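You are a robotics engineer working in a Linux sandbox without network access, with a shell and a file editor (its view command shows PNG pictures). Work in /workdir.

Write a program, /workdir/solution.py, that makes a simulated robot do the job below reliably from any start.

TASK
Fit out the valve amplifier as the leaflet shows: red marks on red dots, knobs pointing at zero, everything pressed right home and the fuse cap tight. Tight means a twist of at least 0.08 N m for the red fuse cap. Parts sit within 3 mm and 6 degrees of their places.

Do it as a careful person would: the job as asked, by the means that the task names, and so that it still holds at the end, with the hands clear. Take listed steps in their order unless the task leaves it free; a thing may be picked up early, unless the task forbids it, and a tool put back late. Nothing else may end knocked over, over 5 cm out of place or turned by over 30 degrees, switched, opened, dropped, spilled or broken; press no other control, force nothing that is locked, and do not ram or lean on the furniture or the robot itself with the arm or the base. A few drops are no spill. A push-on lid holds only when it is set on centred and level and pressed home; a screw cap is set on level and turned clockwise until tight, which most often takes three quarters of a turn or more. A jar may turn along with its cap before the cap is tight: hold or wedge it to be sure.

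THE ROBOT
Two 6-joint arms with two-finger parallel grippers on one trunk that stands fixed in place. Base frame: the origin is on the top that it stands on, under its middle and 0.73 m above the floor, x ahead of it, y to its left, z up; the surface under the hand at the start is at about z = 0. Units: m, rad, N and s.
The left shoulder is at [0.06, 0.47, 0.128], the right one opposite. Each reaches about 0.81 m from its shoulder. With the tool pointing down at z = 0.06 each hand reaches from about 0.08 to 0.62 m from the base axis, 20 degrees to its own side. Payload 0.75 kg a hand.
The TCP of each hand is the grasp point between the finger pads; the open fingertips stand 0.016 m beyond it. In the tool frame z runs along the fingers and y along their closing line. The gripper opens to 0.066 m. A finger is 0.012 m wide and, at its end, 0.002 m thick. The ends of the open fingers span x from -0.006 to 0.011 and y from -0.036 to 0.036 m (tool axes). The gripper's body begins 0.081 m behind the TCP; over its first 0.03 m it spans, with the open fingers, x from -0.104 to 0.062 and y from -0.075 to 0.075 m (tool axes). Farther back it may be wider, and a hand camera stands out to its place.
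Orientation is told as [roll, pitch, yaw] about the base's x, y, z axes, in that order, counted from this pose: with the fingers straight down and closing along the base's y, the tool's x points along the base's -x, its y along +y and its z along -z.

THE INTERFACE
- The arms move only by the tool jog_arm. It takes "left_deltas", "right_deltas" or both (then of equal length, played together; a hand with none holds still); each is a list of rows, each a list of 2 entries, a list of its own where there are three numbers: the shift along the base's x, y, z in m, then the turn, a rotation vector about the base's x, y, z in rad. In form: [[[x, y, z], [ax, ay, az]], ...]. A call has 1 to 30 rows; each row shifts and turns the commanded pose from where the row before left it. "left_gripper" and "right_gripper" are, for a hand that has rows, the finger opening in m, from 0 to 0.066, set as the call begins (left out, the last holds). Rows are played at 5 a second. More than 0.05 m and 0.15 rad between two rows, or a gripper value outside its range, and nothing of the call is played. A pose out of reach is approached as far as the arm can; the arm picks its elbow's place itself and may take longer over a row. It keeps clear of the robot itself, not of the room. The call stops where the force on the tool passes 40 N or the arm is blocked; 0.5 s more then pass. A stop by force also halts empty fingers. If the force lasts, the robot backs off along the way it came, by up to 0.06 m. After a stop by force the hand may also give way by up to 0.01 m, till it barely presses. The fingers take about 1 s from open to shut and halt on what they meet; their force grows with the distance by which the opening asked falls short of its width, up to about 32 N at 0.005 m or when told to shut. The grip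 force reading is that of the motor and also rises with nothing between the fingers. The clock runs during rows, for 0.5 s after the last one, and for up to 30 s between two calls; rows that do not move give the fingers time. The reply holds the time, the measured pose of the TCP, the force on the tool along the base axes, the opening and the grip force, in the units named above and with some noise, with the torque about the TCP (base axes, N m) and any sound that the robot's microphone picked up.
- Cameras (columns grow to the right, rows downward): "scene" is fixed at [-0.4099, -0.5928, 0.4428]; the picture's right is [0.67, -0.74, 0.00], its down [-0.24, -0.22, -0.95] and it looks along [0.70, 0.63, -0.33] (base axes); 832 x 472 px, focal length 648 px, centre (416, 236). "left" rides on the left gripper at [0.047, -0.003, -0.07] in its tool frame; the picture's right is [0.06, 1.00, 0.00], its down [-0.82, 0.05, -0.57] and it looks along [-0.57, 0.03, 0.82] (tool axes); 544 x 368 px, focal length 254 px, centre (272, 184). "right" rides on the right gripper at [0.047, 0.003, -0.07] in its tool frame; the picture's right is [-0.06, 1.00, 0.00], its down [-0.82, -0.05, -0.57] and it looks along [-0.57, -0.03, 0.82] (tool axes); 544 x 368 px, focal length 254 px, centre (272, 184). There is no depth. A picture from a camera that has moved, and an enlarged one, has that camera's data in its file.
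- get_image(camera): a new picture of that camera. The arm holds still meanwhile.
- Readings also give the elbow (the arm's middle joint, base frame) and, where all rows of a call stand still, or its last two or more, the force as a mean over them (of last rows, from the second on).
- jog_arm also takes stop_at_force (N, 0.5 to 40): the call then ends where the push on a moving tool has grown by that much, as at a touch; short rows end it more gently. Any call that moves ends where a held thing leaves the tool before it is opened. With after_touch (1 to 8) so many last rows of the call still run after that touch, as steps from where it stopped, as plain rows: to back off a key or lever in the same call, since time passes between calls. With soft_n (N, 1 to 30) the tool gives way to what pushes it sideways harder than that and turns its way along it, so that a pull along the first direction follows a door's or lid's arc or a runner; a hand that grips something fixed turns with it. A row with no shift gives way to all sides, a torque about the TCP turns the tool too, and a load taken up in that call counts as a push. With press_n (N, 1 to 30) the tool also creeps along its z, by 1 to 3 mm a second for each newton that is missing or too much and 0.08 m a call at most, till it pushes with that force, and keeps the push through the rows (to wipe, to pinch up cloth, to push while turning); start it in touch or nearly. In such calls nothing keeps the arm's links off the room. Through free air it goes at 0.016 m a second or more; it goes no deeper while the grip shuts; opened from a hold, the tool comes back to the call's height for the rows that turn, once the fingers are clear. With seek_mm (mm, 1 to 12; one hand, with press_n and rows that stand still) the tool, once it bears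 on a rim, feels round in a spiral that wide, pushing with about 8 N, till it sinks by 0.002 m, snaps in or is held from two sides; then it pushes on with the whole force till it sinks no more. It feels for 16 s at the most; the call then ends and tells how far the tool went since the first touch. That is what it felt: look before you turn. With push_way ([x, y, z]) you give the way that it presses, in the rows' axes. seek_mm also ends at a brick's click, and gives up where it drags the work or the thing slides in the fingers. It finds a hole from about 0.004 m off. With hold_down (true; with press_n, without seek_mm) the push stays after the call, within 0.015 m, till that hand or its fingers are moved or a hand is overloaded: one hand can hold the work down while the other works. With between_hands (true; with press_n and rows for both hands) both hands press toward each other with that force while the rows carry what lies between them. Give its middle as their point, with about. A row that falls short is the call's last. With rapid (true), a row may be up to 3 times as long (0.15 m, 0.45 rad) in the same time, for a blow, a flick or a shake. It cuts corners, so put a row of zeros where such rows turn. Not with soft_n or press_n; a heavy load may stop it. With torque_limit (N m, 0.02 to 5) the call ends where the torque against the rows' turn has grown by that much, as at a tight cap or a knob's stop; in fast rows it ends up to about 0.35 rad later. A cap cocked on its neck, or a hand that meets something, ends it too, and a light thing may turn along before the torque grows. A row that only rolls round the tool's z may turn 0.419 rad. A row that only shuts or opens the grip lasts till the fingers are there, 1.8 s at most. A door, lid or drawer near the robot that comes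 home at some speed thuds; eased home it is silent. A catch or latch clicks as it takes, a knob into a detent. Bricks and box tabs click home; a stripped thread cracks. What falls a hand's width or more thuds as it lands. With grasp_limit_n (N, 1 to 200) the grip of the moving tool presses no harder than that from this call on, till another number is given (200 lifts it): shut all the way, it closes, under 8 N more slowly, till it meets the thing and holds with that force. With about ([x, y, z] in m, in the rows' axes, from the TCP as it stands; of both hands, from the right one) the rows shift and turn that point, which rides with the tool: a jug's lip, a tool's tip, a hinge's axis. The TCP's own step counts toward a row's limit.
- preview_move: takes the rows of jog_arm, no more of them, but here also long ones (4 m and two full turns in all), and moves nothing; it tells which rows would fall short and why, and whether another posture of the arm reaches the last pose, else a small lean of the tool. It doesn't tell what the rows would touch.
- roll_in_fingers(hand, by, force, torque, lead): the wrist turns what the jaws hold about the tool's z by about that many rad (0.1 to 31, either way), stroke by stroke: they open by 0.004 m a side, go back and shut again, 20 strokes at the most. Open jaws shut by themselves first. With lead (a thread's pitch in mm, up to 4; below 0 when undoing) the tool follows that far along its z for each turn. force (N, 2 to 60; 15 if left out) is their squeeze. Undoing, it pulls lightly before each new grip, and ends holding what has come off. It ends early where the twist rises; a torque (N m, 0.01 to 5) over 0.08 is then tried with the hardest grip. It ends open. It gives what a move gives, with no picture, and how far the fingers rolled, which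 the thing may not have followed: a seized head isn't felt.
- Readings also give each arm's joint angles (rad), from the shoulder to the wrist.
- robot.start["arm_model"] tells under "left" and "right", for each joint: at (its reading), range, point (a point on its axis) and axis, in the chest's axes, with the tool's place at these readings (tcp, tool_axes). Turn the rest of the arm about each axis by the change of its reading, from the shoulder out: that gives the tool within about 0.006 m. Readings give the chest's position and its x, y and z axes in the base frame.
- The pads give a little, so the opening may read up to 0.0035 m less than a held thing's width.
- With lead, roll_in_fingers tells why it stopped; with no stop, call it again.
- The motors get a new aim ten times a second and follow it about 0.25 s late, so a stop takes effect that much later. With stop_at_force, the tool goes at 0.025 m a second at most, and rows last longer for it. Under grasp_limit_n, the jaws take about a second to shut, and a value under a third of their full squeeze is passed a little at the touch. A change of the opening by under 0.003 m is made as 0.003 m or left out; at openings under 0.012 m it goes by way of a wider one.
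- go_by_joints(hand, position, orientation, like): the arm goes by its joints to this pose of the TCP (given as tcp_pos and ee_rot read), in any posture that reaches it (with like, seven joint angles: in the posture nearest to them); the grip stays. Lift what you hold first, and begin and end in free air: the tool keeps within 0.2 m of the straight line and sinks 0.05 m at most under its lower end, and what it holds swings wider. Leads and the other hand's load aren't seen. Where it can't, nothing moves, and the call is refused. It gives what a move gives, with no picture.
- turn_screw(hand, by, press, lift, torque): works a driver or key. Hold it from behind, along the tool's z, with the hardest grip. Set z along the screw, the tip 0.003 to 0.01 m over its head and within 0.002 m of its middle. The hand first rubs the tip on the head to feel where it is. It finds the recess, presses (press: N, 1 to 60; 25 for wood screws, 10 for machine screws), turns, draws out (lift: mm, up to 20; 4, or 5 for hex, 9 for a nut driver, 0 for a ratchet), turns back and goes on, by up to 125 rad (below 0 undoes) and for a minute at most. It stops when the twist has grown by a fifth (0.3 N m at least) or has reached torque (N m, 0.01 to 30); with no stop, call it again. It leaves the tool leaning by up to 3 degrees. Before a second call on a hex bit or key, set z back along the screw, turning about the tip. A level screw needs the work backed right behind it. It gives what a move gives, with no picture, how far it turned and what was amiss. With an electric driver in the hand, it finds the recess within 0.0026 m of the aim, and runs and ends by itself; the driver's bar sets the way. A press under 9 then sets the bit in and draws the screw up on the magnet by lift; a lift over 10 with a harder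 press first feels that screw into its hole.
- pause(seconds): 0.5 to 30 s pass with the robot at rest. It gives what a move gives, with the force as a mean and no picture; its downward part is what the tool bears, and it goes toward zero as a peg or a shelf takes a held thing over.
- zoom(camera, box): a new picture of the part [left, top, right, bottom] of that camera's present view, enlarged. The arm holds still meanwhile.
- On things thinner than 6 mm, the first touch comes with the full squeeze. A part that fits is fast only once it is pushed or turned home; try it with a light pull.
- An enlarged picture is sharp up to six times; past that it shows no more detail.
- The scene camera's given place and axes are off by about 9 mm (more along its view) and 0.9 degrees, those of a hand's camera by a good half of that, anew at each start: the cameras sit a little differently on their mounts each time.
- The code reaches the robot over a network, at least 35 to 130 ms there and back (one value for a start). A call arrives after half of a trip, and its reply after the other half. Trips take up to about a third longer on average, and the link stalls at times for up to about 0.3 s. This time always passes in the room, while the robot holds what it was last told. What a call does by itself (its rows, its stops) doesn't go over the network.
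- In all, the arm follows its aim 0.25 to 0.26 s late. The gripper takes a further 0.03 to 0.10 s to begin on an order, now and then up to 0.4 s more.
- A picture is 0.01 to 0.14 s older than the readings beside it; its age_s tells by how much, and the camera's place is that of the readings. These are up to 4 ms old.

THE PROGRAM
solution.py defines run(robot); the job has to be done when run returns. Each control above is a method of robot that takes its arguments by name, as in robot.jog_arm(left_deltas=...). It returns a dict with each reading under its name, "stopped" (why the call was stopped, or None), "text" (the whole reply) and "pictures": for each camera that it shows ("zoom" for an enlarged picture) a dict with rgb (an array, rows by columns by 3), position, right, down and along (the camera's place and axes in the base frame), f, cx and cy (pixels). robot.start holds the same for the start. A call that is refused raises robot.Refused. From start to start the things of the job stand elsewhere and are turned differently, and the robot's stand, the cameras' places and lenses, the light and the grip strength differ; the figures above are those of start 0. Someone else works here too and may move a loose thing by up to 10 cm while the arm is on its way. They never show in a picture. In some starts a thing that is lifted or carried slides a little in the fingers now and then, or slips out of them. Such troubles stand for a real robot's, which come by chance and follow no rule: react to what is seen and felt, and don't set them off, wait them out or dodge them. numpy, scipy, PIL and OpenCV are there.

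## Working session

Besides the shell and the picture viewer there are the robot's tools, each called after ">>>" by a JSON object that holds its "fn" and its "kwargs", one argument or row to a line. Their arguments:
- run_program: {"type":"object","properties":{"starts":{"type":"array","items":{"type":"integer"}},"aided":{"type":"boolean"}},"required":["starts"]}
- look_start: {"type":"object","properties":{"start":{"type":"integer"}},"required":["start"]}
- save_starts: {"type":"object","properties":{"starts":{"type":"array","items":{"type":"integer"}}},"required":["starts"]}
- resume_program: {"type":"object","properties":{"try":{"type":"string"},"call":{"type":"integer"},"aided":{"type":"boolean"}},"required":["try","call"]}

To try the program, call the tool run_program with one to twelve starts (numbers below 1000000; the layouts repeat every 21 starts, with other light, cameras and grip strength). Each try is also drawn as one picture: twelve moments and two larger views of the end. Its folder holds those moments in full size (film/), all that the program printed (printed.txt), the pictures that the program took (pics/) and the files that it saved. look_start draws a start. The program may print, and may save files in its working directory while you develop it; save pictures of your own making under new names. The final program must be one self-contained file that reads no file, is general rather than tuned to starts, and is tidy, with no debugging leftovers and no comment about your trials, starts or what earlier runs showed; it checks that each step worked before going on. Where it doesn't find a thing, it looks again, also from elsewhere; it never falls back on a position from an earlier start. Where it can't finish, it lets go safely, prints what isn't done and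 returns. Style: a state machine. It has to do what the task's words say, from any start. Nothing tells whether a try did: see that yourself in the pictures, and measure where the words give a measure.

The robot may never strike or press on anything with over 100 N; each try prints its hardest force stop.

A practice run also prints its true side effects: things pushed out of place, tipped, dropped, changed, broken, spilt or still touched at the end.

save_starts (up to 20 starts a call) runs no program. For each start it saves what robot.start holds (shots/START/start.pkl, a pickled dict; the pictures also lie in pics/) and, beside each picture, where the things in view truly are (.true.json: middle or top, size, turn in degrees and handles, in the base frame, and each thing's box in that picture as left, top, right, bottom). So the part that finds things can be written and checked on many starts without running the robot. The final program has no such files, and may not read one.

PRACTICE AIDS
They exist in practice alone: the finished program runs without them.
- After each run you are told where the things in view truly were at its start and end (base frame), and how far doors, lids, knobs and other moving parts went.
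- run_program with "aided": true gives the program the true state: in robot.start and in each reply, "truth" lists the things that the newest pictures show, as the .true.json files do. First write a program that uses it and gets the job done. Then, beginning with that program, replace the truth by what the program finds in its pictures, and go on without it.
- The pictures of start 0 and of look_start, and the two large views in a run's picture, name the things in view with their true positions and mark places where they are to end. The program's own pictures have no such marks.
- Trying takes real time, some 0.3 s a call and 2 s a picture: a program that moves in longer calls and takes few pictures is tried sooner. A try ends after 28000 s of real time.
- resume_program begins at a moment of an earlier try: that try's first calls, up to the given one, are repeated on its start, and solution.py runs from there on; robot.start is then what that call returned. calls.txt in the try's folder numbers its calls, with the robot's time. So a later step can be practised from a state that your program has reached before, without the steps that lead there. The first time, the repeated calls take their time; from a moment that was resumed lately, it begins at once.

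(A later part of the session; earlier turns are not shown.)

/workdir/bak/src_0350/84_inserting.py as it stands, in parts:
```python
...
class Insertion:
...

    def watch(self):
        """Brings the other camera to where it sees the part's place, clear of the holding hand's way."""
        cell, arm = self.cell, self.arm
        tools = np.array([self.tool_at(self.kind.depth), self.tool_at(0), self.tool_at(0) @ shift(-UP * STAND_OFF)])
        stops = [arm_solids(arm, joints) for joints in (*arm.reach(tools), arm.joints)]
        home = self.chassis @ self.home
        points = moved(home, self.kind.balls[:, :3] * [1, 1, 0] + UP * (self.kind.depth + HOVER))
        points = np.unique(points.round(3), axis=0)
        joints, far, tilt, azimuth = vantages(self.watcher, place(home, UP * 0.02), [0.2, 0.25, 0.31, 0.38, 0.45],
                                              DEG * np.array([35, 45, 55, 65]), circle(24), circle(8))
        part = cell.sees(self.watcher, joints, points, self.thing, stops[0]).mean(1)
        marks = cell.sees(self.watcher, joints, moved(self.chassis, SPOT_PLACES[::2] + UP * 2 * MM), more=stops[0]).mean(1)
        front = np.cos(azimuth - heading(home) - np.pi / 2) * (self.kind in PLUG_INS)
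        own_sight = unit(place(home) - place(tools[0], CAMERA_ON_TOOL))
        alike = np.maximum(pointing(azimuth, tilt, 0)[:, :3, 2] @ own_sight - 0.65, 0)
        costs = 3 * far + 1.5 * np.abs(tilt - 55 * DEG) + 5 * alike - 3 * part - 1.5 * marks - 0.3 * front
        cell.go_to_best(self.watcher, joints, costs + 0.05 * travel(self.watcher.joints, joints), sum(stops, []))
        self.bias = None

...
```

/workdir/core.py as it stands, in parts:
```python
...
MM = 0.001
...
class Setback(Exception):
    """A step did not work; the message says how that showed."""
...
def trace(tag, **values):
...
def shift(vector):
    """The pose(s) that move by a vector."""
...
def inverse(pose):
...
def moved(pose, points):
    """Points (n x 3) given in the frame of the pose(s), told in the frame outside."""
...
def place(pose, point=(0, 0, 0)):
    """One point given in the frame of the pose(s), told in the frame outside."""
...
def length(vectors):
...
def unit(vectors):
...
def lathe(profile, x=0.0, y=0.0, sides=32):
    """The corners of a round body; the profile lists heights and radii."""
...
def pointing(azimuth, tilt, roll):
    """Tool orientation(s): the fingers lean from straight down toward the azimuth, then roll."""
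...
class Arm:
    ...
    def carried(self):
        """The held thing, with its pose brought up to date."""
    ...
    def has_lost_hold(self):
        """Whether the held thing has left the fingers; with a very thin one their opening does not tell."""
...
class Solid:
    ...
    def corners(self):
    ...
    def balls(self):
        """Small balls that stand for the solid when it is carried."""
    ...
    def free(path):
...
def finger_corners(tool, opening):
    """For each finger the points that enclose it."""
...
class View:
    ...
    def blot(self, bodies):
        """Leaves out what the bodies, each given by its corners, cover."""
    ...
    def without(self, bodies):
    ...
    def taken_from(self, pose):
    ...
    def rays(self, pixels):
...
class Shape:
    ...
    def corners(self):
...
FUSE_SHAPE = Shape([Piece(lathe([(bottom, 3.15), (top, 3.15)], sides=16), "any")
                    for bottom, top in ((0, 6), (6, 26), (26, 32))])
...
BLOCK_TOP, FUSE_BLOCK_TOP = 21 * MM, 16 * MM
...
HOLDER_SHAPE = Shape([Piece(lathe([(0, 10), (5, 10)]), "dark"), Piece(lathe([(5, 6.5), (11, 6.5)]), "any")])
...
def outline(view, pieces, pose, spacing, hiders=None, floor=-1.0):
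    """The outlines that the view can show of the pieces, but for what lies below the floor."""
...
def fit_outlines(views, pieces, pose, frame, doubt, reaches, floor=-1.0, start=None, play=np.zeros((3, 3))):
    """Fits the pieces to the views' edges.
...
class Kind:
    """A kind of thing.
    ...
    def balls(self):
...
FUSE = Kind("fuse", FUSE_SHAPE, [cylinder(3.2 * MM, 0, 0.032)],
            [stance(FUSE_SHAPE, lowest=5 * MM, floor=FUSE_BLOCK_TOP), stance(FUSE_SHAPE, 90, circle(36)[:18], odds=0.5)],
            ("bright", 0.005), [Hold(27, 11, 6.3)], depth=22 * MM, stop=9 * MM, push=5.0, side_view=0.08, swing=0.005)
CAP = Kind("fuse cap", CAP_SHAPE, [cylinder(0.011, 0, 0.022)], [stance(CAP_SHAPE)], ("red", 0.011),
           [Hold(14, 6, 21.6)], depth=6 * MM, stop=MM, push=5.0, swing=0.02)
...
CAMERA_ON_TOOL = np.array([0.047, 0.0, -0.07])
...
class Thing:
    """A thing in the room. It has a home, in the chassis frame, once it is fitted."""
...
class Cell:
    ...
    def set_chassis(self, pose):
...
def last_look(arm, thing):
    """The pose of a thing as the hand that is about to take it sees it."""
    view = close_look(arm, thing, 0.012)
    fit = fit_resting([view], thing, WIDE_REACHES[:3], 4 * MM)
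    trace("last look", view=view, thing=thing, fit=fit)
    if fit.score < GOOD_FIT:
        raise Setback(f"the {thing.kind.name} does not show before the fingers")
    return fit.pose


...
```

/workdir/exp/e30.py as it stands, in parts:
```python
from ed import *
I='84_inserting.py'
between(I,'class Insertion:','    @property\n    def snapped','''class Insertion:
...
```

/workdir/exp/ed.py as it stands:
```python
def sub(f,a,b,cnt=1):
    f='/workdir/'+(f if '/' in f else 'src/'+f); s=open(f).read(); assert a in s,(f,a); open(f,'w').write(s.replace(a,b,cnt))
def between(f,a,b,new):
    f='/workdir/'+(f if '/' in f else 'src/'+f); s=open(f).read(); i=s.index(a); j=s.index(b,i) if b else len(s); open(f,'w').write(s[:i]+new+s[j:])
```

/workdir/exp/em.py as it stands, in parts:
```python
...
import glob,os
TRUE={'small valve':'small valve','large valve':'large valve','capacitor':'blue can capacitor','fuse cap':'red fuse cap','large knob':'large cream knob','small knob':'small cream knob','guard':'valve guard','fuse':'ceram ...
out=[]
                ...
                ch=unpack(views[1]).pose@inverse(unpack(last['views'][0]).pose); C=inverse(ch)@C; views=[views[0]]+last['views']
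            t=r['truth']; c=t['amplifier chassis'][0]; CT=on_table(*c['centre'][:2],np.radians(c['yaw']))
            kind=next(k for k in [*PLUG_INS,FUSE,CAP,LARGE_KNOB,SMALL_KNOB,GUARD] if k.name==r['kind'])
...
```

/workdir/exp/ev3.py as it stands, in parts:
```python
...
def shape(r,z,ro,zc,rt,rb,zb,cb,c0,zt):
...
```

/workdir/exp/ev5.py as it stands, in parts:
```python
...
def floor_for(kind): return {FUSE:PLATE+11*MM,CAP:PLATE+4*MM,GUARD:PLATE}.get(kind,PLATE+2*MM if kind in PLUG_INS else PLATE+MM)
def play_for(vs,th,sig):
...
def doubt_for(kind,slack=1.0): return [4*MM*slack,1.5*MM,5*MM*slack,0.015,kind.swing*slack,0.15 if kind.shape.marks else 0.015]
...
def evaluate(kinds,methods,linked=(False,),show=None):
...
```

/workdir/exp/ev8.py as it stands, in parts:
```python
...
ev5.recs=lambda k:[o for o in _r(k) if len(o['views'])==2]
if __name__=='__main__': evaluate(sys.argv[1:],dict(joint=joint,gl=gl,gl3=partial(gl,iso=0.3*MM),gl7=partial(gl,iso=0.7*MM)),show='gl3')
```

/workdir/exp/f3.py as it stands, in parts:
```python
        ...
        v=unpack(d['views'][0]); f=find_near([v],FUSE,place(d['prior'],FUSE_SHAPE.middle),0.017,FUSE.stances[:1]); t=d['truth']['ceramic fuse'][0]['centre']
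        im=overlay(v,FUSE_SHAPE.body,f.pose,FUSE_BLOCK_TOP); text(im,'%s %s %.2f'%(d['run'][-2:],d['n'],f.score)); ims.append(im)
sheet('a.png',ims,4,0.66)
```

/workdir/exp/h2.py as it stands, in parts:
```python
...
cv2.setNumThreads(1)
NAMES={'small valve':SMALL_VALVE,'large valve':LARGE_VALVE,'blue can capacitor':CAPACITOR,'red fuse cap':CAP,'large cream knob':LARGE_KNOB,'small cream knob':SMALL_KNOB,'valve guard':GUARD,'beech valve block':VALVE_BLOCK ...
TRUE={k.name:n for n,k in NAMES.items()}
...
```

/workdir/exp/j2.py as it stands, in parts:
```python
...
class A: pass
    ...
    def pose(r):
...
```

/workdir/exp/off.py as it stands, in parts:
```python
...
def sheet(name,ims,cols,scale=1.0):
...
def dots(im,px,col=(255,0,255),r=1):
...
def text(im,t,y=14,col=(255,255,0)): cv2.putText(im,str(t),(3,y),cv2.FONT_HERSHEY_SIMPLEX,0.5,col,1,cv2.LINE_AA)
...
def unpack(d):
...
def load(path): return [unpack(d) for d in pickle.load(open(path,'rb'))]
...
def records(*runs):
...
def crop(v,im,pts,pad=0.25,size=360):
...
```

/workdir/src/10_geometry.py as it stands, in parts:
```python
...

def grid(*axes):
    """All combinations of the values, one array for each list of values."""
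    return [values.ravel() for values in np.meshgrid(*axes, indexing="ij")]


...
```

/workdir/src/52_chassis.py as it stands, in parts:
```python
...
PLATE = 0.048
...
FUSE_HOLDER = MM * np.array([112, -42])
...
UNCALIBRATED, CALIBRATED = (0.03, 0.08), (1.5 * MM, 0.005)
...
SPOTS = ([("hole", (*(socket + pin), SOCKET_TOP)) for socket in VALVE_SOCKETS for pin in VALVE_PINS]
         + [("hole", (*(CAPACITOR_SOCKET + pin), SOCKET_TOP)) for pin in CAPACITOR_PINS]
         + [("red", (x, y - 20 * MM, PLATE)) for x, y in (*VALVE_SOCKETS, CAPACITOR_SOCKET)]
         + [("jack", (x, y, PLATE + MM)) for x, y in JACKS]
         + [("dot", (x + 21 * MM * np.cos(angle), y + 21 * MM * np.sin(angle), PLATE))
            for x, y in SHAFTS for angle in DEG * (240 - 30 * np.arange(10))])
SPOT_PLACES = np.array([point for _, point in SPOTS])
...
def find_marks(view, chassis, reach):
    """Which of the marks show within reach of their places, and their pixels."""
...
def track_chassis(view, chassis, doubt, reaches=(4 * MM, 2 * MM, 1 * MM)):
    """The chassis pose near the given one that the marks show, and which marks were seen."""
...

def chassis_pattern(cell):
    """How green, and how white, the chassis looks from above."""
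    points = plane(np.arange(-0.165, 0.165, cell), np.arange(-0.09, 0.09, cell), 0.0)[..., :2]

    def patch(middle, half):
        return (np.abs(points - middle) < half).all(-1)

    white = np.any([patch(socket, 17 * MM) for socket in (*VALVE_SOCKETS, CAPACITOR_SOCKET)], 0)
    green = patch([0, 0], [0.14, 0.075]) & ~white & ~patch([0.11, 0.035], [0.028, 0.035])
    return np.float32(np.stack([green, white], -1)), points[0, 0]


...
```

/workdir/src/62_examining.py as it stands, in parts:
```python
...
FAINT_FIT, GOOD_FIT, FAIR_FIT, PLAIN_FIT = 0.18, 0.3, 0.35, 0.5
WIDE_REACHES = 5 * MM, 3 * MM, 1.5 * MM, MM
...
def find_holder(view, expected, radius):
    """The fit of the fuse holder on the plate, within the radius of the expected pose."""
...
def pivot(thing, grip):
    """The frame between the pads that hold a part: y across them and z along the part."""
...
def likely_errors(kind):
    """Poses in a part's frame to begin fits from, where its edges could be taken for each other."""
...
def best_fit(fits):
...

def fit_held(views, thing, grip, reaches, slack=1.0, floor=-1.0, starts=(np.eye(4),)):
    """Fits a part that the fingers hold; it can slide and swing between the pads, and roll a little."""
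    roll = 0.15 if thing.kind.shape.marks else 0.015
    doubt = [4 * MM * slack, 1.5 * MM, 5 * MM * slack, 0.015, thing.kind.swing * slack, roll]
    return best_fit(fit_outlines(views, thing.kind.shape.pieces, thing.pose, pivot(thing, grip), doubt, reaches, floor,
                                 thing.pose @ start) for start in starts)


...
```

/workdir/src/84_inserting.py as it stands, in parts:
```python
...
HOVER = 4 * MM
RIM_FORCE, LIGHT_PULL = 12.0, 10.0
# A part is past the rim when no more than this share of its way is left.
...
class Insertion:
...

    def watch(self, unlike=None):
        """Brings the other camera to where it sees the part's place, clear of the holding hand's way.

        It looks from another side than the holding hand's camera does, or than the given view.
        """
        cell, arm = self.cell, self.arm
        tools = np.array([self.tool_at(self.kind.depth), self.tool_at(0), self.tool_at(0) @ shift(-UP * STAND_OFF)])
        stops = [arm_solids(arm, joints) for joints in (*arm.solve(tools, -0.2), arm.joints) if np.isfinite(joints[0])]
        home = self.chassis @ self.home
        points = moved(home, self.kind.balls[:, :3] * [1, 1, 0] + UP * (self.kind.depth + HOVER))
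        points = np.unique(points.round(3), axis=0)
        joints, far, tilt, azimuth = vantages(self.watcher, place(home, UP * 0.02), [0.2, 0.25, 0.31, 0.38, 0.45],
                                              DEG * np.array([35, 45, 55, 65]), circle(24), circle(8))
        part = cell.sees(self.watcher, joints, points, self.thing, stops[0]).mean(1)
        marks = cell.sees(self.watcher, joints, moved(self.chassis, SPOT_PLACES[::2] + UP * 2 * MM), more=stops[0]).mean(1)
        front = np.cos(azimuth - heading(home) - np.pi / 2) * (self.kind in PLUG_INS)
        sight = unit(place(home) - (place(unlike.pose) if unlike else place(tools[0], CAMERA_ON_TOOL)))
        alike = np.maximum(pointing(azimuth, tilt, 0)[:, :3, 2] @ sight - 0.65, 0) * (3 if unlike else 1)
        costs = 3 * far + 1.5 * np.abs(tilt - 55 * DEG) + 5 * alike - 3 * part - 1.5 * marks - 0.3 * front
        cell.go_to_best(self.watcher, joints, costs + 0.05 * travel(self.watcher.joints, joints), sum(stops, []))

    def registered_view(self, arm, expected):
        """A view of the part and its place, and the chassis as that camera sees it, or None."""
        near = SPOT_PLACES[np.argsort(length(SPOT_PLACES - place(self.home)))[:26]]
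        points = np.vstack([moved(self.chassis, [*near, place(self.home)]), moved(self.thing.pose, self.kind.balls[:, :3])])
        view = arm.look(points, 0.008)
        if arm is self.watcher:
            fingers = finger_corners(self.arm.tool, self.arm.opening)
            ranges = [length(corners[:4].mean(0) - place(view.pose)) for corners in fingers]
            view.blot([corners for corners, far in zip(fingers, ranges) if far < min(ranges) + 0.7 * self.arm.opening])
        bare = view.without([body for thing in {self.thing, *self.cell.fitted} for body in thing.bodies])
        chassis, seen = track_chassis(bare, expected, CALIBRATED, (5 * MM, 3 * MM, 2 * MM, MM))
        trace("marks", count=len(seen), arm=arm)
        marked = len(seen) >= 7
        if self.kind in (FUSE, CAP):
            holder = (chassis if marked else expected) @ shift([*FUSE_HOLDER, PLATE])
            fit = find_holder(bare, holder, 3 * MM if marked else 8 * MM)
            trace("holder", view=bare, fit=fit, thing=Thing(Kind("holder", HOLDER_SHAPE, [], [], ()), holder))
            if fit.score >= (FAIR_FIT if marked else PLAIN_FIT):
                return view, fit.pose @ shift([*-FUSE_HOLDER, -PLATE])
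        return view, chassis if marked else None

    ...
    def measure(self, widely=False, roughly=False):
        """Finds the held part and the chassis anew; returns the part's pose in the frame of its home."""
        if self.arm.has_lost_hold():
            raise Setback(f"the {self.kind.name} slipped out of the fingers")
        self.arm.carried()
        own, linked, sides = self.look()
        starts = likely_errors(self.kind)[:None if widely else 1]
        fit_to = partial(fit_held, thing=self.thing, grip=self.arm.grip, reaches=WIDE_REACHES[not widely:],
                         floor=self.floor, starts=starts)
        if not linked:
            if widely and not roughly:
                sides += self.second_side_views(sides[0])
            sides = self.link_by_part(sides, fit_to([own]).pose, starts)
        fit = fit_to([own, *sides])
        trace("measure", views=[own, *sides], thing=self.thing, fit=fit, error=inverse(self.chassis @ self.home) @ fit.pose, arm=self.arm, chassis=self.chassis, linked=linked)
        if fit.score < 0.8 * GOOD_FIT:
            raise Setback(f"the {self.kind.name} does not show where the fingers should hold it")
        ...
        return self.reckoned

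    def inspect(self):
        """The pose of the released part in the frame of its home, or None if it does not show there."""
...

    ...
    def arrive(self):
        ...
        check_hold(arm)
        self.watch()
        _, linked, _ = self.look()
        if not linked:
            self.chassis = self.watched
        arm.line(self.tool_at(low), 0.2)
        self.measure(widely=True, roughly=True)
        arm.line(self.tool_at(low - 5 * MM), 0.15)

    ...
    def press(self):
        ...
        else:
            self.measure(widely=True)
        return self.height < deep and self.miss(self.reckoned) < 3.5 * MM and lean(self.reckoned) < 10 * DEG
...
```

```bash
cd /workdir/exp && cat > p1.py <<'EOF'
from ed import *
sub('52_chassis.py','def chassis_pattern','''def glimpse_chassis(view, chassis):
    """The shift of the chassis on which a few marks agree, and the line of sight to them; or None.

    The small dots are easily mistaken, so it takes three of them.
    """
    indices, pixels = find_marks(view, chassis, 5 * MM)
    sights, offsets = unit(view.rays(pixels)), place(view.pose) - moved(chassis, SPOT_PLACES[indices])
    shifts = offsets - sights * (sights * offsets).sum(1, keepdims=True)
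    agreeing = length(shifts[:, None] - shifts) < 1.5 * MM
    votes = agreeing @ np.array([1 if SPOTS[index][0] == "dot" else 3 for index in indices])
    if votes.max(initial=0) < 3:
        return None
    chosen = agreeing[votes.argmax()]
    return shifts[chosen].mean(0), unit(sights[chosen].mean(0))


def chassis_pattern''')
sub('62_examining.py','''def fit_held(views, thing, grip, reaches, slack=1.0, floor=-1.0, starts=(np.eye(4),)):''','''def fit_held(views, thing, grip, reaches, slack=1.0, starts=(np.eye(4),), **options):''')
sub('62_examining.py','''doubt, reaches, floor,
                                 thing.pose @ start) for start in starts)''','''doubt, reaches,
                                 start=thing.pose @ start, **options) for start in starts)''')
between('84_inserting.py','    def watch(','        cell, arm = self.cell','''    def watch(self):
        """Brings the other camera to where it sees the part's place, clear of the holding hand's way.

        It looks from another side than the holding hand's camera does.
        """
''')
between('84_inserting.py','        sight = unit(place(home) - (place(unlike','        costs = 3 * far','''        sight = unit(place(home) - place(tools[0], CAMERA_ON_TOOL))
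        alike = np.maximum(pointing(azimuth, tilt, 0)[:, :3, 2] @ sight - 0.65, 0)
''')
between('84_inserting.py','    def registered_view(','    def inspect(','''    def picture(self, arm):
        """A view of the part and its place, and the same with all parts left out."""
        near = SPOT_PLACES[np.argsort(length(SPOT_PLACES - place(self.home)))[:26]]
        points = np.vstack([moved(self.chassis, [*near, place(self.home)]), moved(self.thing.pose, self.kind.balls[:, :3])])
        view = arm.look(points, 0.008)
        if arm is self.watcher:
            fingers = finger_corners(self.arm.tool, self.arm.opening)
            ranges = [length(corners[:4].mean(0) - place(view.pose)) for corners in fingers]
            view.blot([corners for corners, far in zip(fingers, ranges) if far < min(ranges) + 0.7 * self.arm.opening])
        return view, view.without([body for thing in {self.thing, *self.cell.fitted} for body in thing.bodies])

    def chassis_in(self, view, expected):
        """The chassis as a view shows it, or None."""
        chassis, seen = track_chassis(view, expected, CALIBRATED, (5 * MM, 3 * MM, 2 * MM, MM))
        trace("marks", count=len(seen))
        marked = len(seen) >= 7
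        if self.kind in (FUSE, CAP):
            holder = (chassis if marked else expected) @ shift([*FUSE_HOLDER, PLATE])
            fit = find_holder(view, holder, 3 * MM if marked else 8 * MM)
            trace("holder", view=view, fit=fit, thing=Thing(Kind("holder", HOLDER_SHAPE, [], [], ()), holder))
            if fit.score >= (FAIR_FIT if marked else PLAIN_FIT):
                return fit.pose @ shift([*-FUSE_HOLDER, -PLATE])
        return chassis if marked else None

    def look(self):
        """Finds the chassis anew.

        Returns the holding hand's view, then the other's if that shows the chassis, placed to suit
        the holding arm; and by how much it may be misplaced (None if nothing links the two).
        """
        (own, own_bare), (side, side_bare) = self.picture(self.arm), self.picture(self.watcher)
        chassis, watched = self.chassis_in(own_bare, self.chassis), self.chassis_in(side_bare, self.watched)
        if chassis is None and watched is None:
            raise Setback("the chassis is not where it was")
        self.cell.set_chassis(watched if chassis is None else chassis)
        play = np.zeros((3, 3))
        if chassis is None:
            glimpse = glimpse_chassis(own_bare, self.chassis)
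            trace("glimpse", shift=glimpse and (glimpse[0] / MM).round(1))
            chassis = self.chassis if glimpse is None else shift(glimpse[0]) @ self.chassis
            play = None if glimpse is None else ARM_ERROR * np.outer(glimpse[1], glimpse[1])
        self.chassis = chassis
        if watched is None:
            return [own], play
        self.watched = watched
        return [own, side.taken_from(chassis @ inverse(watched) @ side.pose)], play

    def measure(self, widely=False):
        """Finds the held part and the chassis anew; returns the part's pose in the frame of its home."""
        if self.arm.has_lost_hold():
            raise Setback(f"the {self.kind.name} slipped out of the fingers")
        self.arm.carried()
        (own, *sides), play = self.look()
        sides = [view.taken_from(own.tool @ inverse(self.arm.tool) @ view.pose) for view in sides]
        self.thing.pose = own.tool @ inverse(self.arm.grip.pose)
        for view in sides:
            sight = unit(place(self.thing.pose) - place(view.pose))
            across = np.eye(3) - np.outer(sight, sight)
            play = ARM_ERROR * across if play is None else play + VIEW_ERROR * across
        fit = fit_held([own, *sides], self.thing, self.arm.grip, WIDE_REACHES[not widely:], floor=self.floor, play=play,
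                       starts=likely_errors(self.kind)[:None if widely else 1])
        trace("measure", views=[own, *(view.taken_from(shift(fit.drift) @ view.pose) for view in sides)], thing=self.thing, fit=fit, error=inverse(shift(fit.drift) @ self.chassis @ self.home) @ fit.pose, arm=self.arm, chassis=shift(fit.drift) @ self.chassis)
        if fit.score < 0.8 * GOOD_FIT:
            raise Setback(f"the {self.kind.name} does not show where the fingers should hold it")
        self.arm.grip.pose, self.chassis = inverse(fit.pose) @ own.tool, shift(fit.drift) @ self.chassis
        return self.reckoned

''')
sub('84_inserting.py','''        own, linked, sides = self.look()
        home, views = self.chassis @ self.home, [own] * linked + sides
''','''        views, play = self.look()
        home, views = self.chassis @ self.home, views[play is None or bool(play.any()):]
''')
sub('84_inserting.py',', chassis=self.chassis, linked=linked)',', chassis=self.chassis)')
sub('84_inserting.py','''        _, linked, _ = self.look()
        if not linked:
''','''        if self.look()[1] is None:
''')
sub('84_inserting.py','self.measure(widely=True, roughly=True)','self.measure(widely=True)')
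sub('84_inserting.py','''RIM_FORCE, LIGHT_PULL''','''# How far an arm's readings may be off, and a view that is placed by the chassis's marks.
ARM_ERROR, VIEW_ERROR = 2 * MM, 0.4 * MM
RIM_FORCE, LIGHT_PULL''')
EOF
python3 p1.py && cd .. && python3 build.py && cd exp && cat > ev9.py <<'EOF'
from ev5 import *
def j(o,kind,th,g,vs,iso):
    pl=play_for(vs,th,iso) if len(vs)>1 else np.zeros((3,3))
    return best_fit(fit_outlines(vs,kind.shape.pieces,th.pose,pivot(th,g),doubt_for(kind),WIDE_REACHES,floor_for(kind),th.pose@s,pl) for s in likely_errors(kind))
for k in sys.argv[1:]:
    print(k); evaluate([k],dict(j0=partial(j,iso=0),j4=partial(j,iso=0.4*MM),j10=partial(j,iso=MM)),linked=(True,))
EOF
(python3 ev9.py 'small valve' fuse > /tmp/o1 &  python3 ev9.py 'large valve' capacitor 'fuse cap' 'small knob' guard > /tmp/o2; wait;  cat /tmp/o1 /tmp/o2) | cut -c1-150
```

```text
2914 lines
small valve
old        lat p50 0.7 p80 1.0 p95 1.3 | z p50 0.3 p95 0.6 | yaw p50 1.1 p80 1.8 p95 2.4 | score 0.53
j0         lat p50 0.7 p80 1.0 p95 1.3 | z p50 0.3 p95 0.6 | yaw p50 1.1 p80 1.8 p95 2.3 | score 0.53
j4         lat p50 0.7 p80 1.0 p95 1.4 | z p50 0.2 p95 0.7 | yaw p50 1.2 p80 2.2 p95 2.9 | score 0.54
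j10        lat p50 0.7 p80 1.1 p95 1.4 | z p50 0.3 p95 0.9 | yaw p50 1.3 p80 2.5 p95 3.3 | score 0.54
fuse
old        lat p50 0.9 p80 1.5 p95 2.0 | z p50 0.3 p95 2.0 | yaw p50 61.0 p80 81.8 p95 90.6 | score 0.62
j0         lat p50 0.9 p80 1.5 p95 1.9 | z p50 0.4 p95 5.8 | yaw p50 61.0 p80 81.8 p95 90.6 | score 0.62
j4         lat p50 0.8 p80 1.5 p95 2.1 | z p50 0.3 p95 5.8 | yaw p50 61.0 p80 81.8 p95 90.6 | score 0.63
j10        lat p50 0.9 p80 1.7 p95 2.1 | z p50 0.3 p95 5.8 | yaw p50 61.0 p80 81.8 p95 90.6 | score 0.63
large valve
old        lat p50 0.5 p80 0.8 p95 1.0 | z p50 0.5 p95 1.0 | yaw p50 0.9 p80 2.0 p95 2.3 | score 0.54
j0         lat p50 0.5 p80 0.8 p95 1.0 | z p50 0.5 p95 1.0 | yaw p50 0.8 p80 2.0 p95 2.4 | score 0.54
j4         lat p50 0.6 p80 0.8 p95 1.1 | z p50 0.5 p95 1.0 | yaw p50 1.1 p80 2.3 p95 3.0 | score 0.55
j10        lat p50 0.6 p80 0.8 p95 1.0 | z p50 0.5 p95 1.1 | yaw p50 1.2 p80 2.3 p95 3.1 | score 0.55
capacitor
old        lat p50 0.4 p80 1.2 p95 1.3 | z p50 0.4 p95 0.5 | yaw p50 2.5 p80 3.7 p95 4.1 | score 0.49
j0         lat p50 0.3 p80 1.1 p95 1.2 | z p50 0.4 p95 0.5 | yaw p50 3.2 p80 3.6 p95 3.9 | score 0.49
j4         lat p50 0.4 p80 1.2 p95 1.3 | z p50 0.3 p95 0.5 | yaw p50 3.3 p80 4.6 p95 5.0 | score 0.51
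j10        lat p50 0.4 p80 1.2 p95 1.3 | z p50 0.3 p95 0.5 | yaw p50 3.3 p80 4.7 p95 5.1 | score 0.51
fuse cap
old        lat p50 0.8 p80 1.3 p95 1.6 | z p50 0.5 p95 1.5 | yaw p50 105.4 p80 143.9 p95 160.9 | score 0.54
j0         lat p50 0.8 p80 1.3 p95 1.6 | z p50 0.5 p95 1.5 | yaw p50 105.4 p80 143.9 p95 160.9 | score 0.54
j4         lat p50 1.0 p80 1.3 p95 1.5 | z p50 0.4 p95 1.4 | yaw p50 105.4 p80 143.9 p95 160.9 | score 0.57
j10        lat p50 1.2 p80 1.5 p95 1.9 | z p50 0.5 p95 1.1 | yaw p50 105.3 p80 143.8 p95 160.9 | score 0.62
small knob
old        lat p50 0.6 p80 0.9 p95 1.2 | z p50 0.5 p95 3.0 | yaw p50 0.6 p80 1.5 p95 2.8 | score 0.57
j0         lat p50 0.6 p80 0.9 p95 1.2 | z p50 0.5 p95 3.0 | yaw p50 0.6 p80 1.5 p95 2.5 | score 0.58
j4         lat p50 0.8 p80 1.0 p95 1.2 | z p50 0.4 p95 1.7 | yaw p50 0.7 p80 1.3 p95 1.9 | score 0.60
j10        lat p50 0.9 p80 1.2 p95 1.6 | z p50 0.3 p95 1.5 | yaw p50 0.7 p80 1.3 p95 1.7 | score 0.61
guard
old        lat p50 0.5 p80 0.6 p95 0.6 | z p50 0.4 p95 0.8 | yaw p50 0.3 p80 179.8 p95 179.9 | score 0.46
j0         lat p50 0.5 p80 0.6 p95 0.6 | z p50 0.4 p95 0.8 | yaw p50 0.3 p80 179.8 p95 179.9 | score 0.46
j4         lat p50 0.5 p80 0.8 p95 0.8 | z p50 0.4 p95 0.7 | yaw p50 0.3 p80 179.8 p95 179.9 | score 0.46
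j10        lat p50 0.5 p80 1.3 p95 1.4 | z p50 0.3 p95 0.7 | yaw p50 0.3 p80 179.8 p95 179.9 | score 0.46
```

```bash
cd /workdir/exp && cat > p1.py <<'EOF'
from ed import *
between('84_inserting.py','    def look(','        fit = fit_held([own','''    def look(self):
        """Finds the chassis anew.

        Returns the holding hand's view; the other's, if that shows the chassis, placed to suit the
        holding arm; and by how much that may be misplaced.
        """
        (own, own_bare), (side, side_bare) = self.picture(self.arm), self.picture(self.watcher)
        chassis, watched = self.chassis_in(own_bare, self.chassis), self.chassis_in(side_bare, self.watched)
        if chassis is None and watched is None:
            raise Setback("the chassis is not where it was")
        self.cell.set_chassis(watched if chassis is None else chassis)
        play = np.zeros((3, 3))
        if chassis is None:
            chassis = watched @ inverse(self.watched) @ self.chassis
            across = np.eye(3) - along(place(self.thing.pose) - place(side.pose))
            change, sight = glimpse_chassis(own_bare, chassis)
            trace("glimpse", shift=sight is not None and (change / MM).round(1))
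            chassis = shift(change) @ chassis
            play = ARM_ERROR * across if sight is None else ARM_ERROR * along(sight) + VIEW_ERROR * across
        self.chassis = chassis
        if watched is None:
            return own, [], play
        self.watched = watched
        return own, [side.taken_from(chassis @ inverse(watched) @ side.pose)], play

    def measure(self, widely=False):
        """Finds the held part and the chassis anew; returns the part's pose in the frame of its home."""
        if self.arm.has_lost_hold():
            raise Setback(f"the {self.kind.name} slipped out of the fingers")
        self.arm.carried()
        own, sides, play = self.look()
        # The holding arm creeps between the pictures.
        sides = [view.taken_from(own.tool @ inverse(self.arm.tool) @ view.pose) for view in sides]
        self.thing.pose = own.tool @ inverse(self.arm.grip.pose)
''')
sub('84_inserting.py','''        views, play = self.look()
        home, views = self.chassis @ self.home, views[play is None or bool(play.any()):]
''','''        own, sides, play = self.look()
        home, views = self.chassis @ self.home, sides if play.any() else [own, *sides]
''')
sub('84_inserting.py','''        if self.look()[1] is None:
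            self.chassis = self.watched
''','''        self.look()
''')
sub('52_chassis.py','''and the line of sight to them; or None.''','''and the line of sight to them, if there are such.''')
sub('52_chassis.py','''        return None
    chosen = agreeing''','''        return np.zeros(3), None
    chosen = agreeing''')
sub('52_chassis.py','unit(sights[chosen].mean(0))','sights[chosen].mean(0)')
sub('10_geometry.py','def grid(','''def along(vector):
    """The matrix that keeps of any vector the part along this one."""
    return np.outer(vector, vector) / (vector @ vector)


def grid(''')
EOF
python3 p1.py && cd .. && python3 build.py && cd exp && cat > ef1.py <<'EOF'
"""collect fuse locate/last look records"""
from off import *
import os
out=[]
for d in sorted(glob.glob('/workdir/runs/030*')+glob.glob('/workdir/runs/029*')+glob.glob('/workdir/runs/028*')):
    run=os.path.basename(d)
    for r in records(run):
        if r.get('kind')=='fuse' and r['tag'] in('locate','last look','held','inspect'):
            t=r['truth']; r['true']=t.get('ceramic fuse',[None])[0]; r['block']=t.get('beech fuse block',[None])[0]; r['amp']=t.get('amplifier chassis',[None])[0]; del r['truth']; out.append(r)
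pickle.dump(out,open('/tmp/fuse.pkl','wb'))
for r in out:
    if r['tag'] in('locate','last look'): print(r['run'],r['n'],r['tag'],'%.2f'%r['score'],((place(r['pose'],FUSE_SHAPE.middle)-r['true']['centre'])/MM).round(0),r['true']['tilt'],(np.subtract(r['true']['centre'],r['block']['centre'])/MM).round(0))
EOF
python3 ef1.py | cut -c1-120
```

```text
2917 lines
028_start37 [13] locate 0.63 [-1.  4. -0.] 0 [ 0.  0. 13.]
028_start37 [14] last look 0.60 [-0.  4. -1.] 0 [ 0.  0. 13.]
028_start38 [14] locate 0.69 [-4. -2. -0.] 0 [ 0.  0. 13.]
028_start38 [15] last look 0.68 [-5. -3. -1.] 0 [ 0.  0. 13.]
028_start39 [13] locate 0.42 [ 3.  1. -0.] 0 [ 0.  0. 13.]
028_start39 [14] last look 0.59 [-3.  1. -0.] 0 [ 0.  0. 13.]
028_start39 [15] last look 0.61 [-4.  1. -1.] 0 [ 0.  0. 13.]
028_start40 [13] locate 0.61 [-0. -1. -0.] 0 [ 0.  0. 13.]
028_start40 [14] last look 0.61 [ 0.  0. -1.] 0 [ 0.  0. 13.]
028_start41 [13] locate 0.42 [ 2. -6. -0.] 0 [ 0.  0. 13.]
028_start41 [14] last look 0.41 [ 5. -8. -0.] 0 [ 0.  0. 13.]
028_start42 [13] locate 0.61 [-7.  2. -0.] 0 [ 0.  0. 13.]
028_start42 [14] last look 0.55 [-7.  3. -1.] 0 [ 0.  0. 13.]
028_start43 [13] locate 0.68 [-4.  2. -0.] 0 [ 0.  0. 13.]
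028_start43 [14] last look 0.59 [-4.  6. -1.] 0 [ 0.  0. 13.]
028_start44 [13] locate 0.58 [-2.  3. -0.] 0 [ 0.  0. 13.]
028_start44 [14] last look 0.64 [-2.  3. -0.] 0 [ 0.  0. 13.]
029_start47 [75] locate 0.66 [ 5.  2. -0.] 0 [ 0.  0. 13.]
029_start47 [76] last look 0.63 [ 5.  3. -1.] 0 [ 0.  0. 13.]
029_start48 [85] locate 0.44 [ 6. -5. -0.] 0 [ 0.  0. 13.]
029_start48 [86] last look 0.35 [ 5. -1. -1.] 0 [ 0.  0. 13.]
029_start49 [135] locate 0.64 [ 3.  2. -0.] 0 [ 0.  0. 13.]
029_start49 [136] last look 0.44 [ 3.  3. -1.] 0 [ 0.  0. 13.]
029_start50 [104] locate 0.65 [-1. -0. -0.] 0 [ 0.  0. 13.]
029_start50 [105] last look 0.46 [-2.  0. -1.] 0 [ 0.  0. 13.]
029_start51 [96] locate 0.60 [ 2.  1. -0.] 0 [ 0.  0. 13.]
029_start51 [97] last look 0.49 [ 2.  1. -0.] 0 [ 0.  0. 13.]
029_start53 [124] locate 0.45 [ 7. -4. -0.] 0 [ 0.  0. 13.]
029_start53 [125] last look 0.39 [ 5. -5. -1.] 0 [ 0.  0. 13.]
029_start54 [110] locate 0.25 [14. 11. -0.] 0 [ 0.  0. 13.]
029_start54 [123] locate 0.41 [-5. -7.  0.] 0 [ 0.  0. 13.]
029_start54 [124] last look 0.31 [-4. -2. -1.] 0 [ 0.  0. 13.]
030_start56 [112] locate 0.20 [14.  6.  0.] 0 [ 0.  0. 13.]
030_start56 [127] locate 0.40 [ 14.   5. -18.] 0 [ 0.  0. 13.]
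030_start56 [128] locate 0.45 [  9.  10. -17.] 0 [ 0.  0. 13.]
030_start56 [129] locate 0.42 [-5. -2. -0.] 0 [ 0.  0. 13.]
030_start56 [130] last look 0.55 [-7. -3. -1.] 0 [ 0.  0. 13.]
030_start58 [110] locate 0.41 [ 6. -1.  0.] 0 [ 0.  0. 13.]
030_start58 [111] last look 0.32 [ 5.  3. -0.] 0 [ 0.  0. 13.]
030_start59 [121] locate 0.45 [-0. -7. -0.] 0 [ 0.  0. 13.]
030_start59 [122] last look 0.44 [-3. -7. -1.] 0 [ 0.  0. 13.]
030_start60 [89] locate 0.39 [ 2.  7. -0.] 0 [ 0.  0. 13.]
030_start60 [90] last look 0.28 [-1.  8.  0.] 0 [ 0.  0. 13.]
030_start60 [91] locate 0.38 [ 3. -3. -0.] 0 [ 0.  0. 13.]
030_start60 [92] last look 0.30 [ 7. -0. -1.] 0 [ 0.  0. 13.]
030_start60 [93] locate 0.47 [-2.  5. -0.] 0 [ 0.  0. 13.]
030_start60 [94] last look 0.37 [ 1.  3. -1.] 0 [ 0.  0. 13.]
030_start61 [108] locate 0.40 [ 5.  3. -0.] 0 [ 0.  0. 13.]
030_start61 [109] last look 0.31 [ 8.  1. -1.] 0 [ 0.  0. 13.]
030_start61 [110] locate 0.65 [ 1.  0. -0.] 0 [ 0. -1. 13.]
030_start61 [111] last look 0.62 [-0.  0. -1.] 0 [ 0. -1. 13.]
030_start62 [101] locate 0.40 [10. -7. -0.] 0 [ 0.  0. 13.]
030_start62 [102] last look 0.45 [ 6. -8.  0.] 0 [ 0.  0. 13.]
030_start62 [106] locate 0.33 [9. 7. 5.] 0 [ 59. 272.   8.]
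030_start62 [107] last look 0.18 [10.  3.  5.] 0 [ 59. 272.   8.]
030_start62 [108] locate 0.18 [20. -8.  5.] 0 [ 59. 272.   8.]
030_start62 [122] locate 0.43 [ -46. -267.    5.] 0 [ 59. 272.   8.]
030_start62 [123] last look 0.13 [ -48. -269.    5.] 0 [ 59. 272.   8.]
030_start62 [124] locate 0.47 [ -55. -282.    5.] 0 [ 59. 272.   8.]
030_start62 [125] last look 0.19 [ -53. -280.    5.] 0 [ 59. 272.   8.]
030_start62 [126] locate 0.42 [ -47. -283.    5.] 0 [ 59. 272.   8.]
030_start62 [127] last look 0.09 [ -48. -284.    5.] 0 [ 59. 272.   8.]
030_start62 [141] locate 0.41 [ -47. -282.    5.] 0 [ 59. 272.   8.]
030_start62 [142] last look 0.09 [ -49. -286.    5.] 0 [ 59. 272.   8.]
030_start62 [143] locate 0.43 [ -48. -282.    5.] 0 [ 59. 272.   8.]
030_start62 [144] last look 0.09 [ -49. -286.    5.] 0 [ 59. 272.   8.]
030_start62 [145] locate 0.40 [ -55. -283.    5.] 0 [ 59. 272.   8.]
030_start62 [146] last look 0.08 [ -56. -285.    5.] 0 [ 59. 272.   8.]
030_start62 [162] locate 0.48 [  76. -562.    5.] 0 [ 59. 272.   8.]
030_start62 [163] last look 0.24 [  79. -568.    5.] 0 [ 59. 272.   8.]
030_start62 [164] locate 0.24 [  70. -558.    5.] 0 [ 59. 272.   8.]
030_start62 [177] locate 0.27 [ -78. -708.    5.] 0 [ 59. 272.   8.]
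030_start62 [191] locate 0.26 [ 163. -547.    5.] 0 [ 59. 272.   8.]
030_start62 [204] locate 0.44 [ -44. -279.    5.] 0 [ 59. 272.   8.]
030_start62 [205] last look 0.09 [ -45. -281.    5.] 0 [ 59. 272.   8.]
030_start63 [121] locate 0.42 [-1. -0. -0.] 0 [ 0.  0. 13.]
030_start63 [122] last look 0.40 [-3.  1. -1.] 0 [ 0.  0. 13.]
030_start64 [220] locate 0.73 [-3.  2. -0.] 0 [ 0.  0. 13.]
030_start64 [221] last look 0.53 [-3.  2. -1.] 0 [ 0.  0. 13.]
```

```bash
cd /workdir/exp && cat > ef2.py <<'EOF'
from off import *
R=[r for r in pickle.load(open('/tmp/fuse.pkl','rb')) if r['tag'] in('locate','last look') and r['true']['centre'][2]>0.02 and length(np.subtract(r['true']['centre'],r['block']['centre']))<0.015 and length(place(r['pose'],FUSE_SHAPE.middle)-r['true']['centre'])<0.016]
if __name__=='__main__':
  ims=[]
  for r in R[::2][:12]+R[1::2][12:24]:
    v=unpack(r['views'][0]); P=r['pose']
    im,M=crop(v,(255*(v.rgb/255)**0.8*(0.8+0.2*v.free[...,None])).astype(np.uint8),moved(P,lathe([(0.011,0.02),(0.032,0.004)])),0.1,300)
    L=outline(v,FUSE_SHAPE.pieces,P,2.5*MM,floor=FUSE_BLOCK_TOP); dots(im,L.pixels@M[:,:2].T+M[:,2],(255,0,255),0.7); text(im,'%s %s %.2f'%(r['run'][9:],r['tag'],r['score'])); ims.append(im)
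  sheet('a.png',ims,6)
EOF
python3 ef2.py
```

```text
(no output)
```

View /workdir/v/a.png

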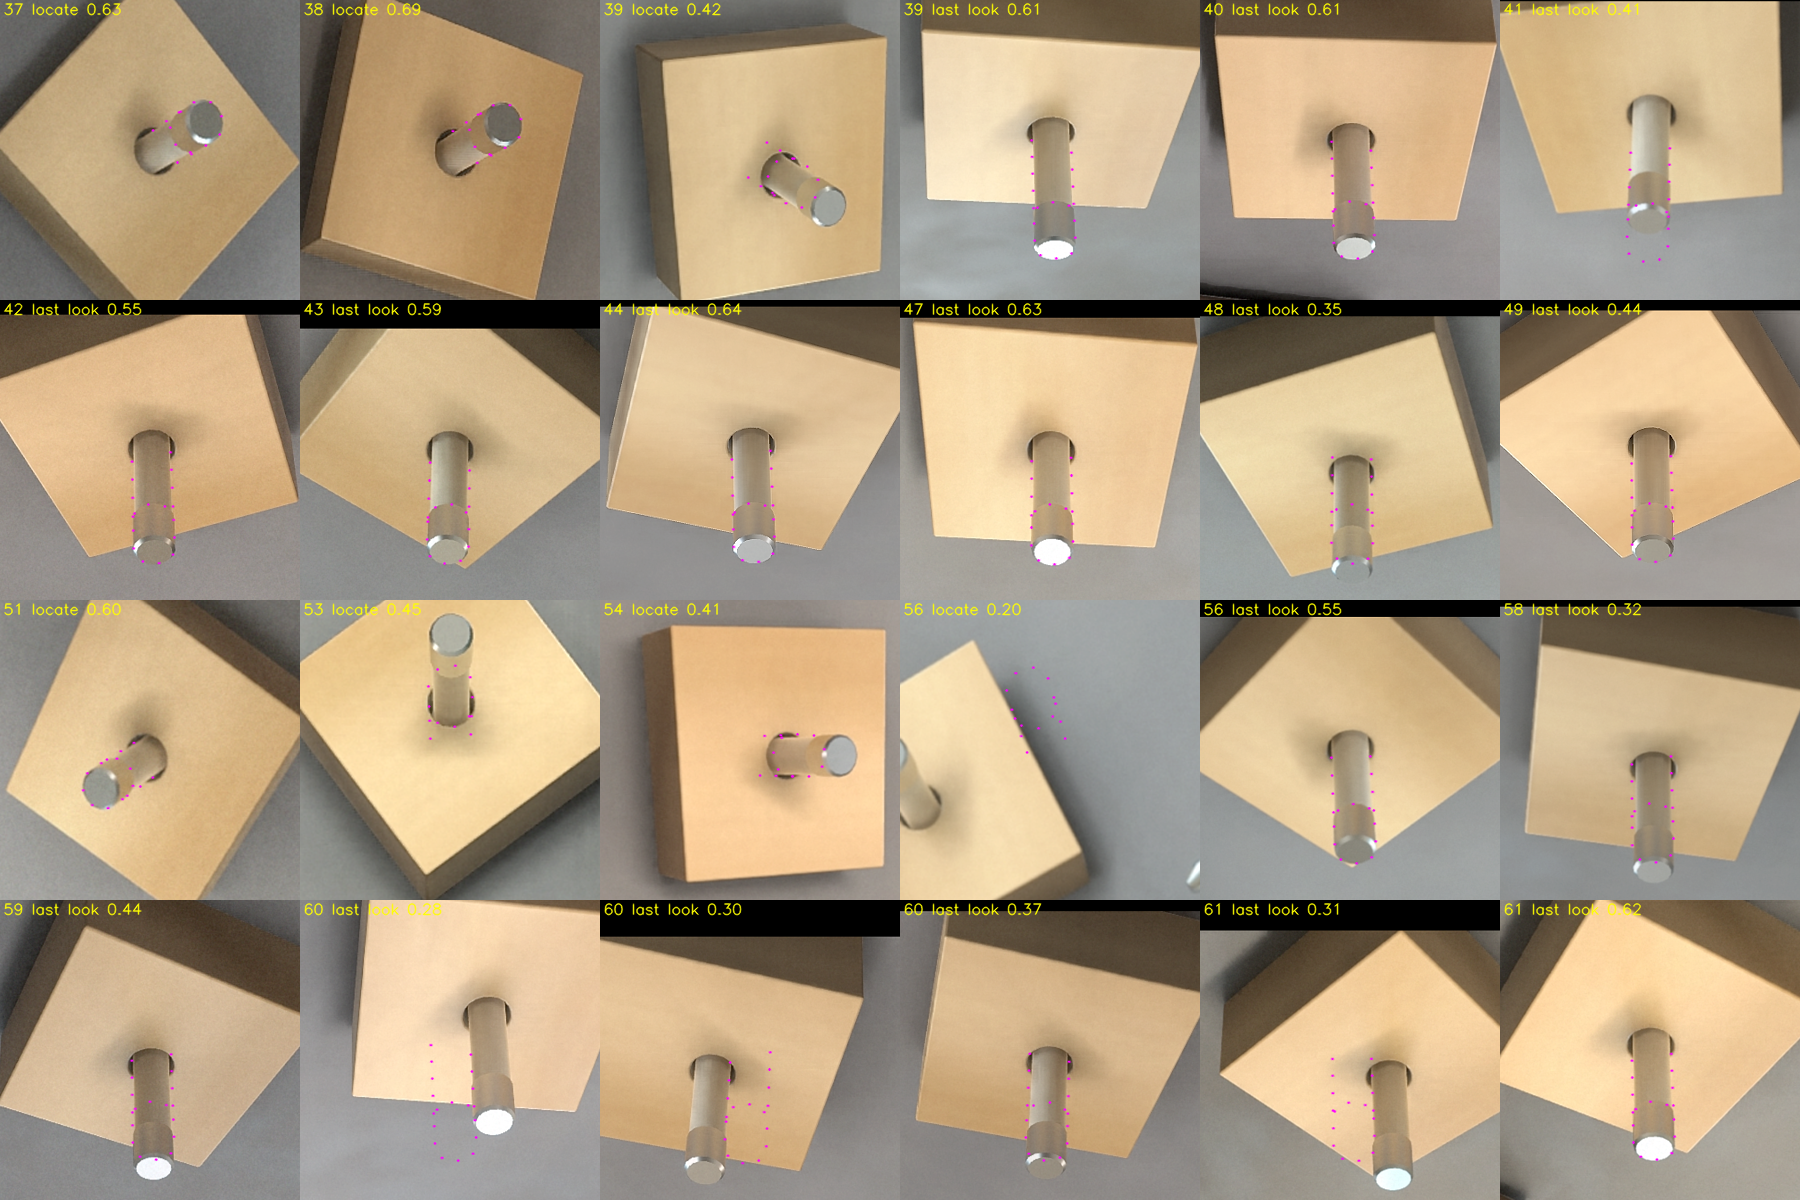

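```bash
cd /workdir && grep -n "" runs/030_start62/log.txt | awk '/LOCATE fuse/{c++} c>=1' | head -48 | cut -c1-170 | grep -v "push F"
```

```text
285:[527|782] == LOCATE fuse cpu 89
286:[532|789] locate [101] fuse 0.40 d [ 3.4 -4.2 -1.1  0.1 -0.  -0. ] 
287:[532|789] == TAKE fuse cpu 89
288:[532|789] grip left cost 2.25 h27 w6 tilt 30 eye [20. 75. 67.]
289:[537|796] last look [102] fuse 0.45 d [-4.2 -0.8  0.2  0.   0.  -0. ] 
290:[545|812] closed 4.9 gap 30 F 32.9 miss [ 3.1 -1.8  4.8  0.5  0.4 -0.3]
291:[547|815] MOVED beech fuse block [0.225, -0.12, 0.008] -94.0 0 -> [0.221, -0.116, 0.008] -94.0 0
292:[548|815] swung [103] fuse 0.39 d [ -5.1 -11.3 -15.2   5.9  -1.2  -0.2]  (stayed 0.46)
293:[548|815] held [104] fuse 0.45 d [-1.8  2.4  3.5  0.1  0.2 -0. ]  (slid 0.45 kept 0.18)
294:[548|815] == CARRY fuse cpu 90
295:[548|815] place cost=inf index=inf
296:[548|815] == SET_DOWN fuse cpu 90
297:[551|819] held [105] fuse 0.57 d [-0.   0.1 -0.  -0.  -0.  -0. ]  (slid 0.59 kept 0.57)
298:[554|826] above rest [-0.6  0.5  5.1 -0.2 -0.1  0.1]
301:[559|833] == CHOOSE fuse cpu 90
302:[559|833] == LOCATE fuse cpu 90
303:[562|836] locate [106] fuse 0.33 d [  6.   12.    4.6  -0.7  -0.7 -29.1] 
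304:[562|836] == TAKE fuse cpu 90
305:[562|836] grip left cost 1.34 h27 w6 tilt 30 eye [ 75. -20.  67.]
306:[565|839] last look [107] fuse 0.18 d [ 1.1 -3.8 -0.2 -0.1  0.  -0. ] 
307:[565|839] SETBACK TAKE Setback the fuse does not show before the fingers | take:2784 take:2178 last_look:2168
308:[565|839] == RECOVER fuse cpu 91
309:[565|839] == FIND_CHASSIS fuse cpu 91
310:[569|842] chassis left 25 [305.1  26.1  -0.5   0.1   0.  176.5] ([0.297, 0.029, 0.048], 177.0)
311:[569|842] == CHOOSE fuse cpu 91
312:[569|842] == LOCATE fuse cpu 91
313:[572|844] locate [108] fuse 0.18 d [ 10.9 -14.9   0.    0.   -0.    0. ] 
314:[572|844] SETBACK LOCATE Missing the fuse has to be looked for | locate:2772 locate:2128
315:[572|844] == RECOVER fuse cpu 91
316:[572|844] == FIND_CHASSIS fuse cpu 91
317:[576|846] chassis left 25 [303.7  28.4  -1.6   0.2  -0.  176.4] ([0.297, 0.029, 0.048], 177.0)
318:[576|846] == CHOOSE fuse cpu 91
319:[576|846] == SURVEY fuse cpu 91
320:   identify ['leaflet'] [[0.72]]
321:   identify ['guard'] [[0.66]]
322:   identify ['valve block'] [[0.73]]
323:   identify ['fuse block'] [[0.7]]
324:   identify ['fuse cap'] [[0.78]]
325:   identify ['large knob', 'small knob'] [[0.65, 0.24, 0.23, 0.22], [0.58, 0.23, 0.22, 0.22]]
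326:   identify ['fuse'] [[0.66]]
327:[617|886] survey 109 121 leaflet 7; guard 9; valve block 10; fuse block 9; fuse cap 8; large knob 10; small knob 8; fuse 278 clutter 9
328:[617|886] == CHOOSE fuse cpu 94
329:[617|886] == LOCATE fuse cpu 94
330:[620|891] locate [122] fuse 0.43 d [ 0.3  7.5  1.  -0.1 -0.   0. ] 
331:[620|891] == TAKE fuse cpu 94
332:[620|891] grip right cost 3.39 h27 w6 tilt 23 eye [75.  1. 86.]
```

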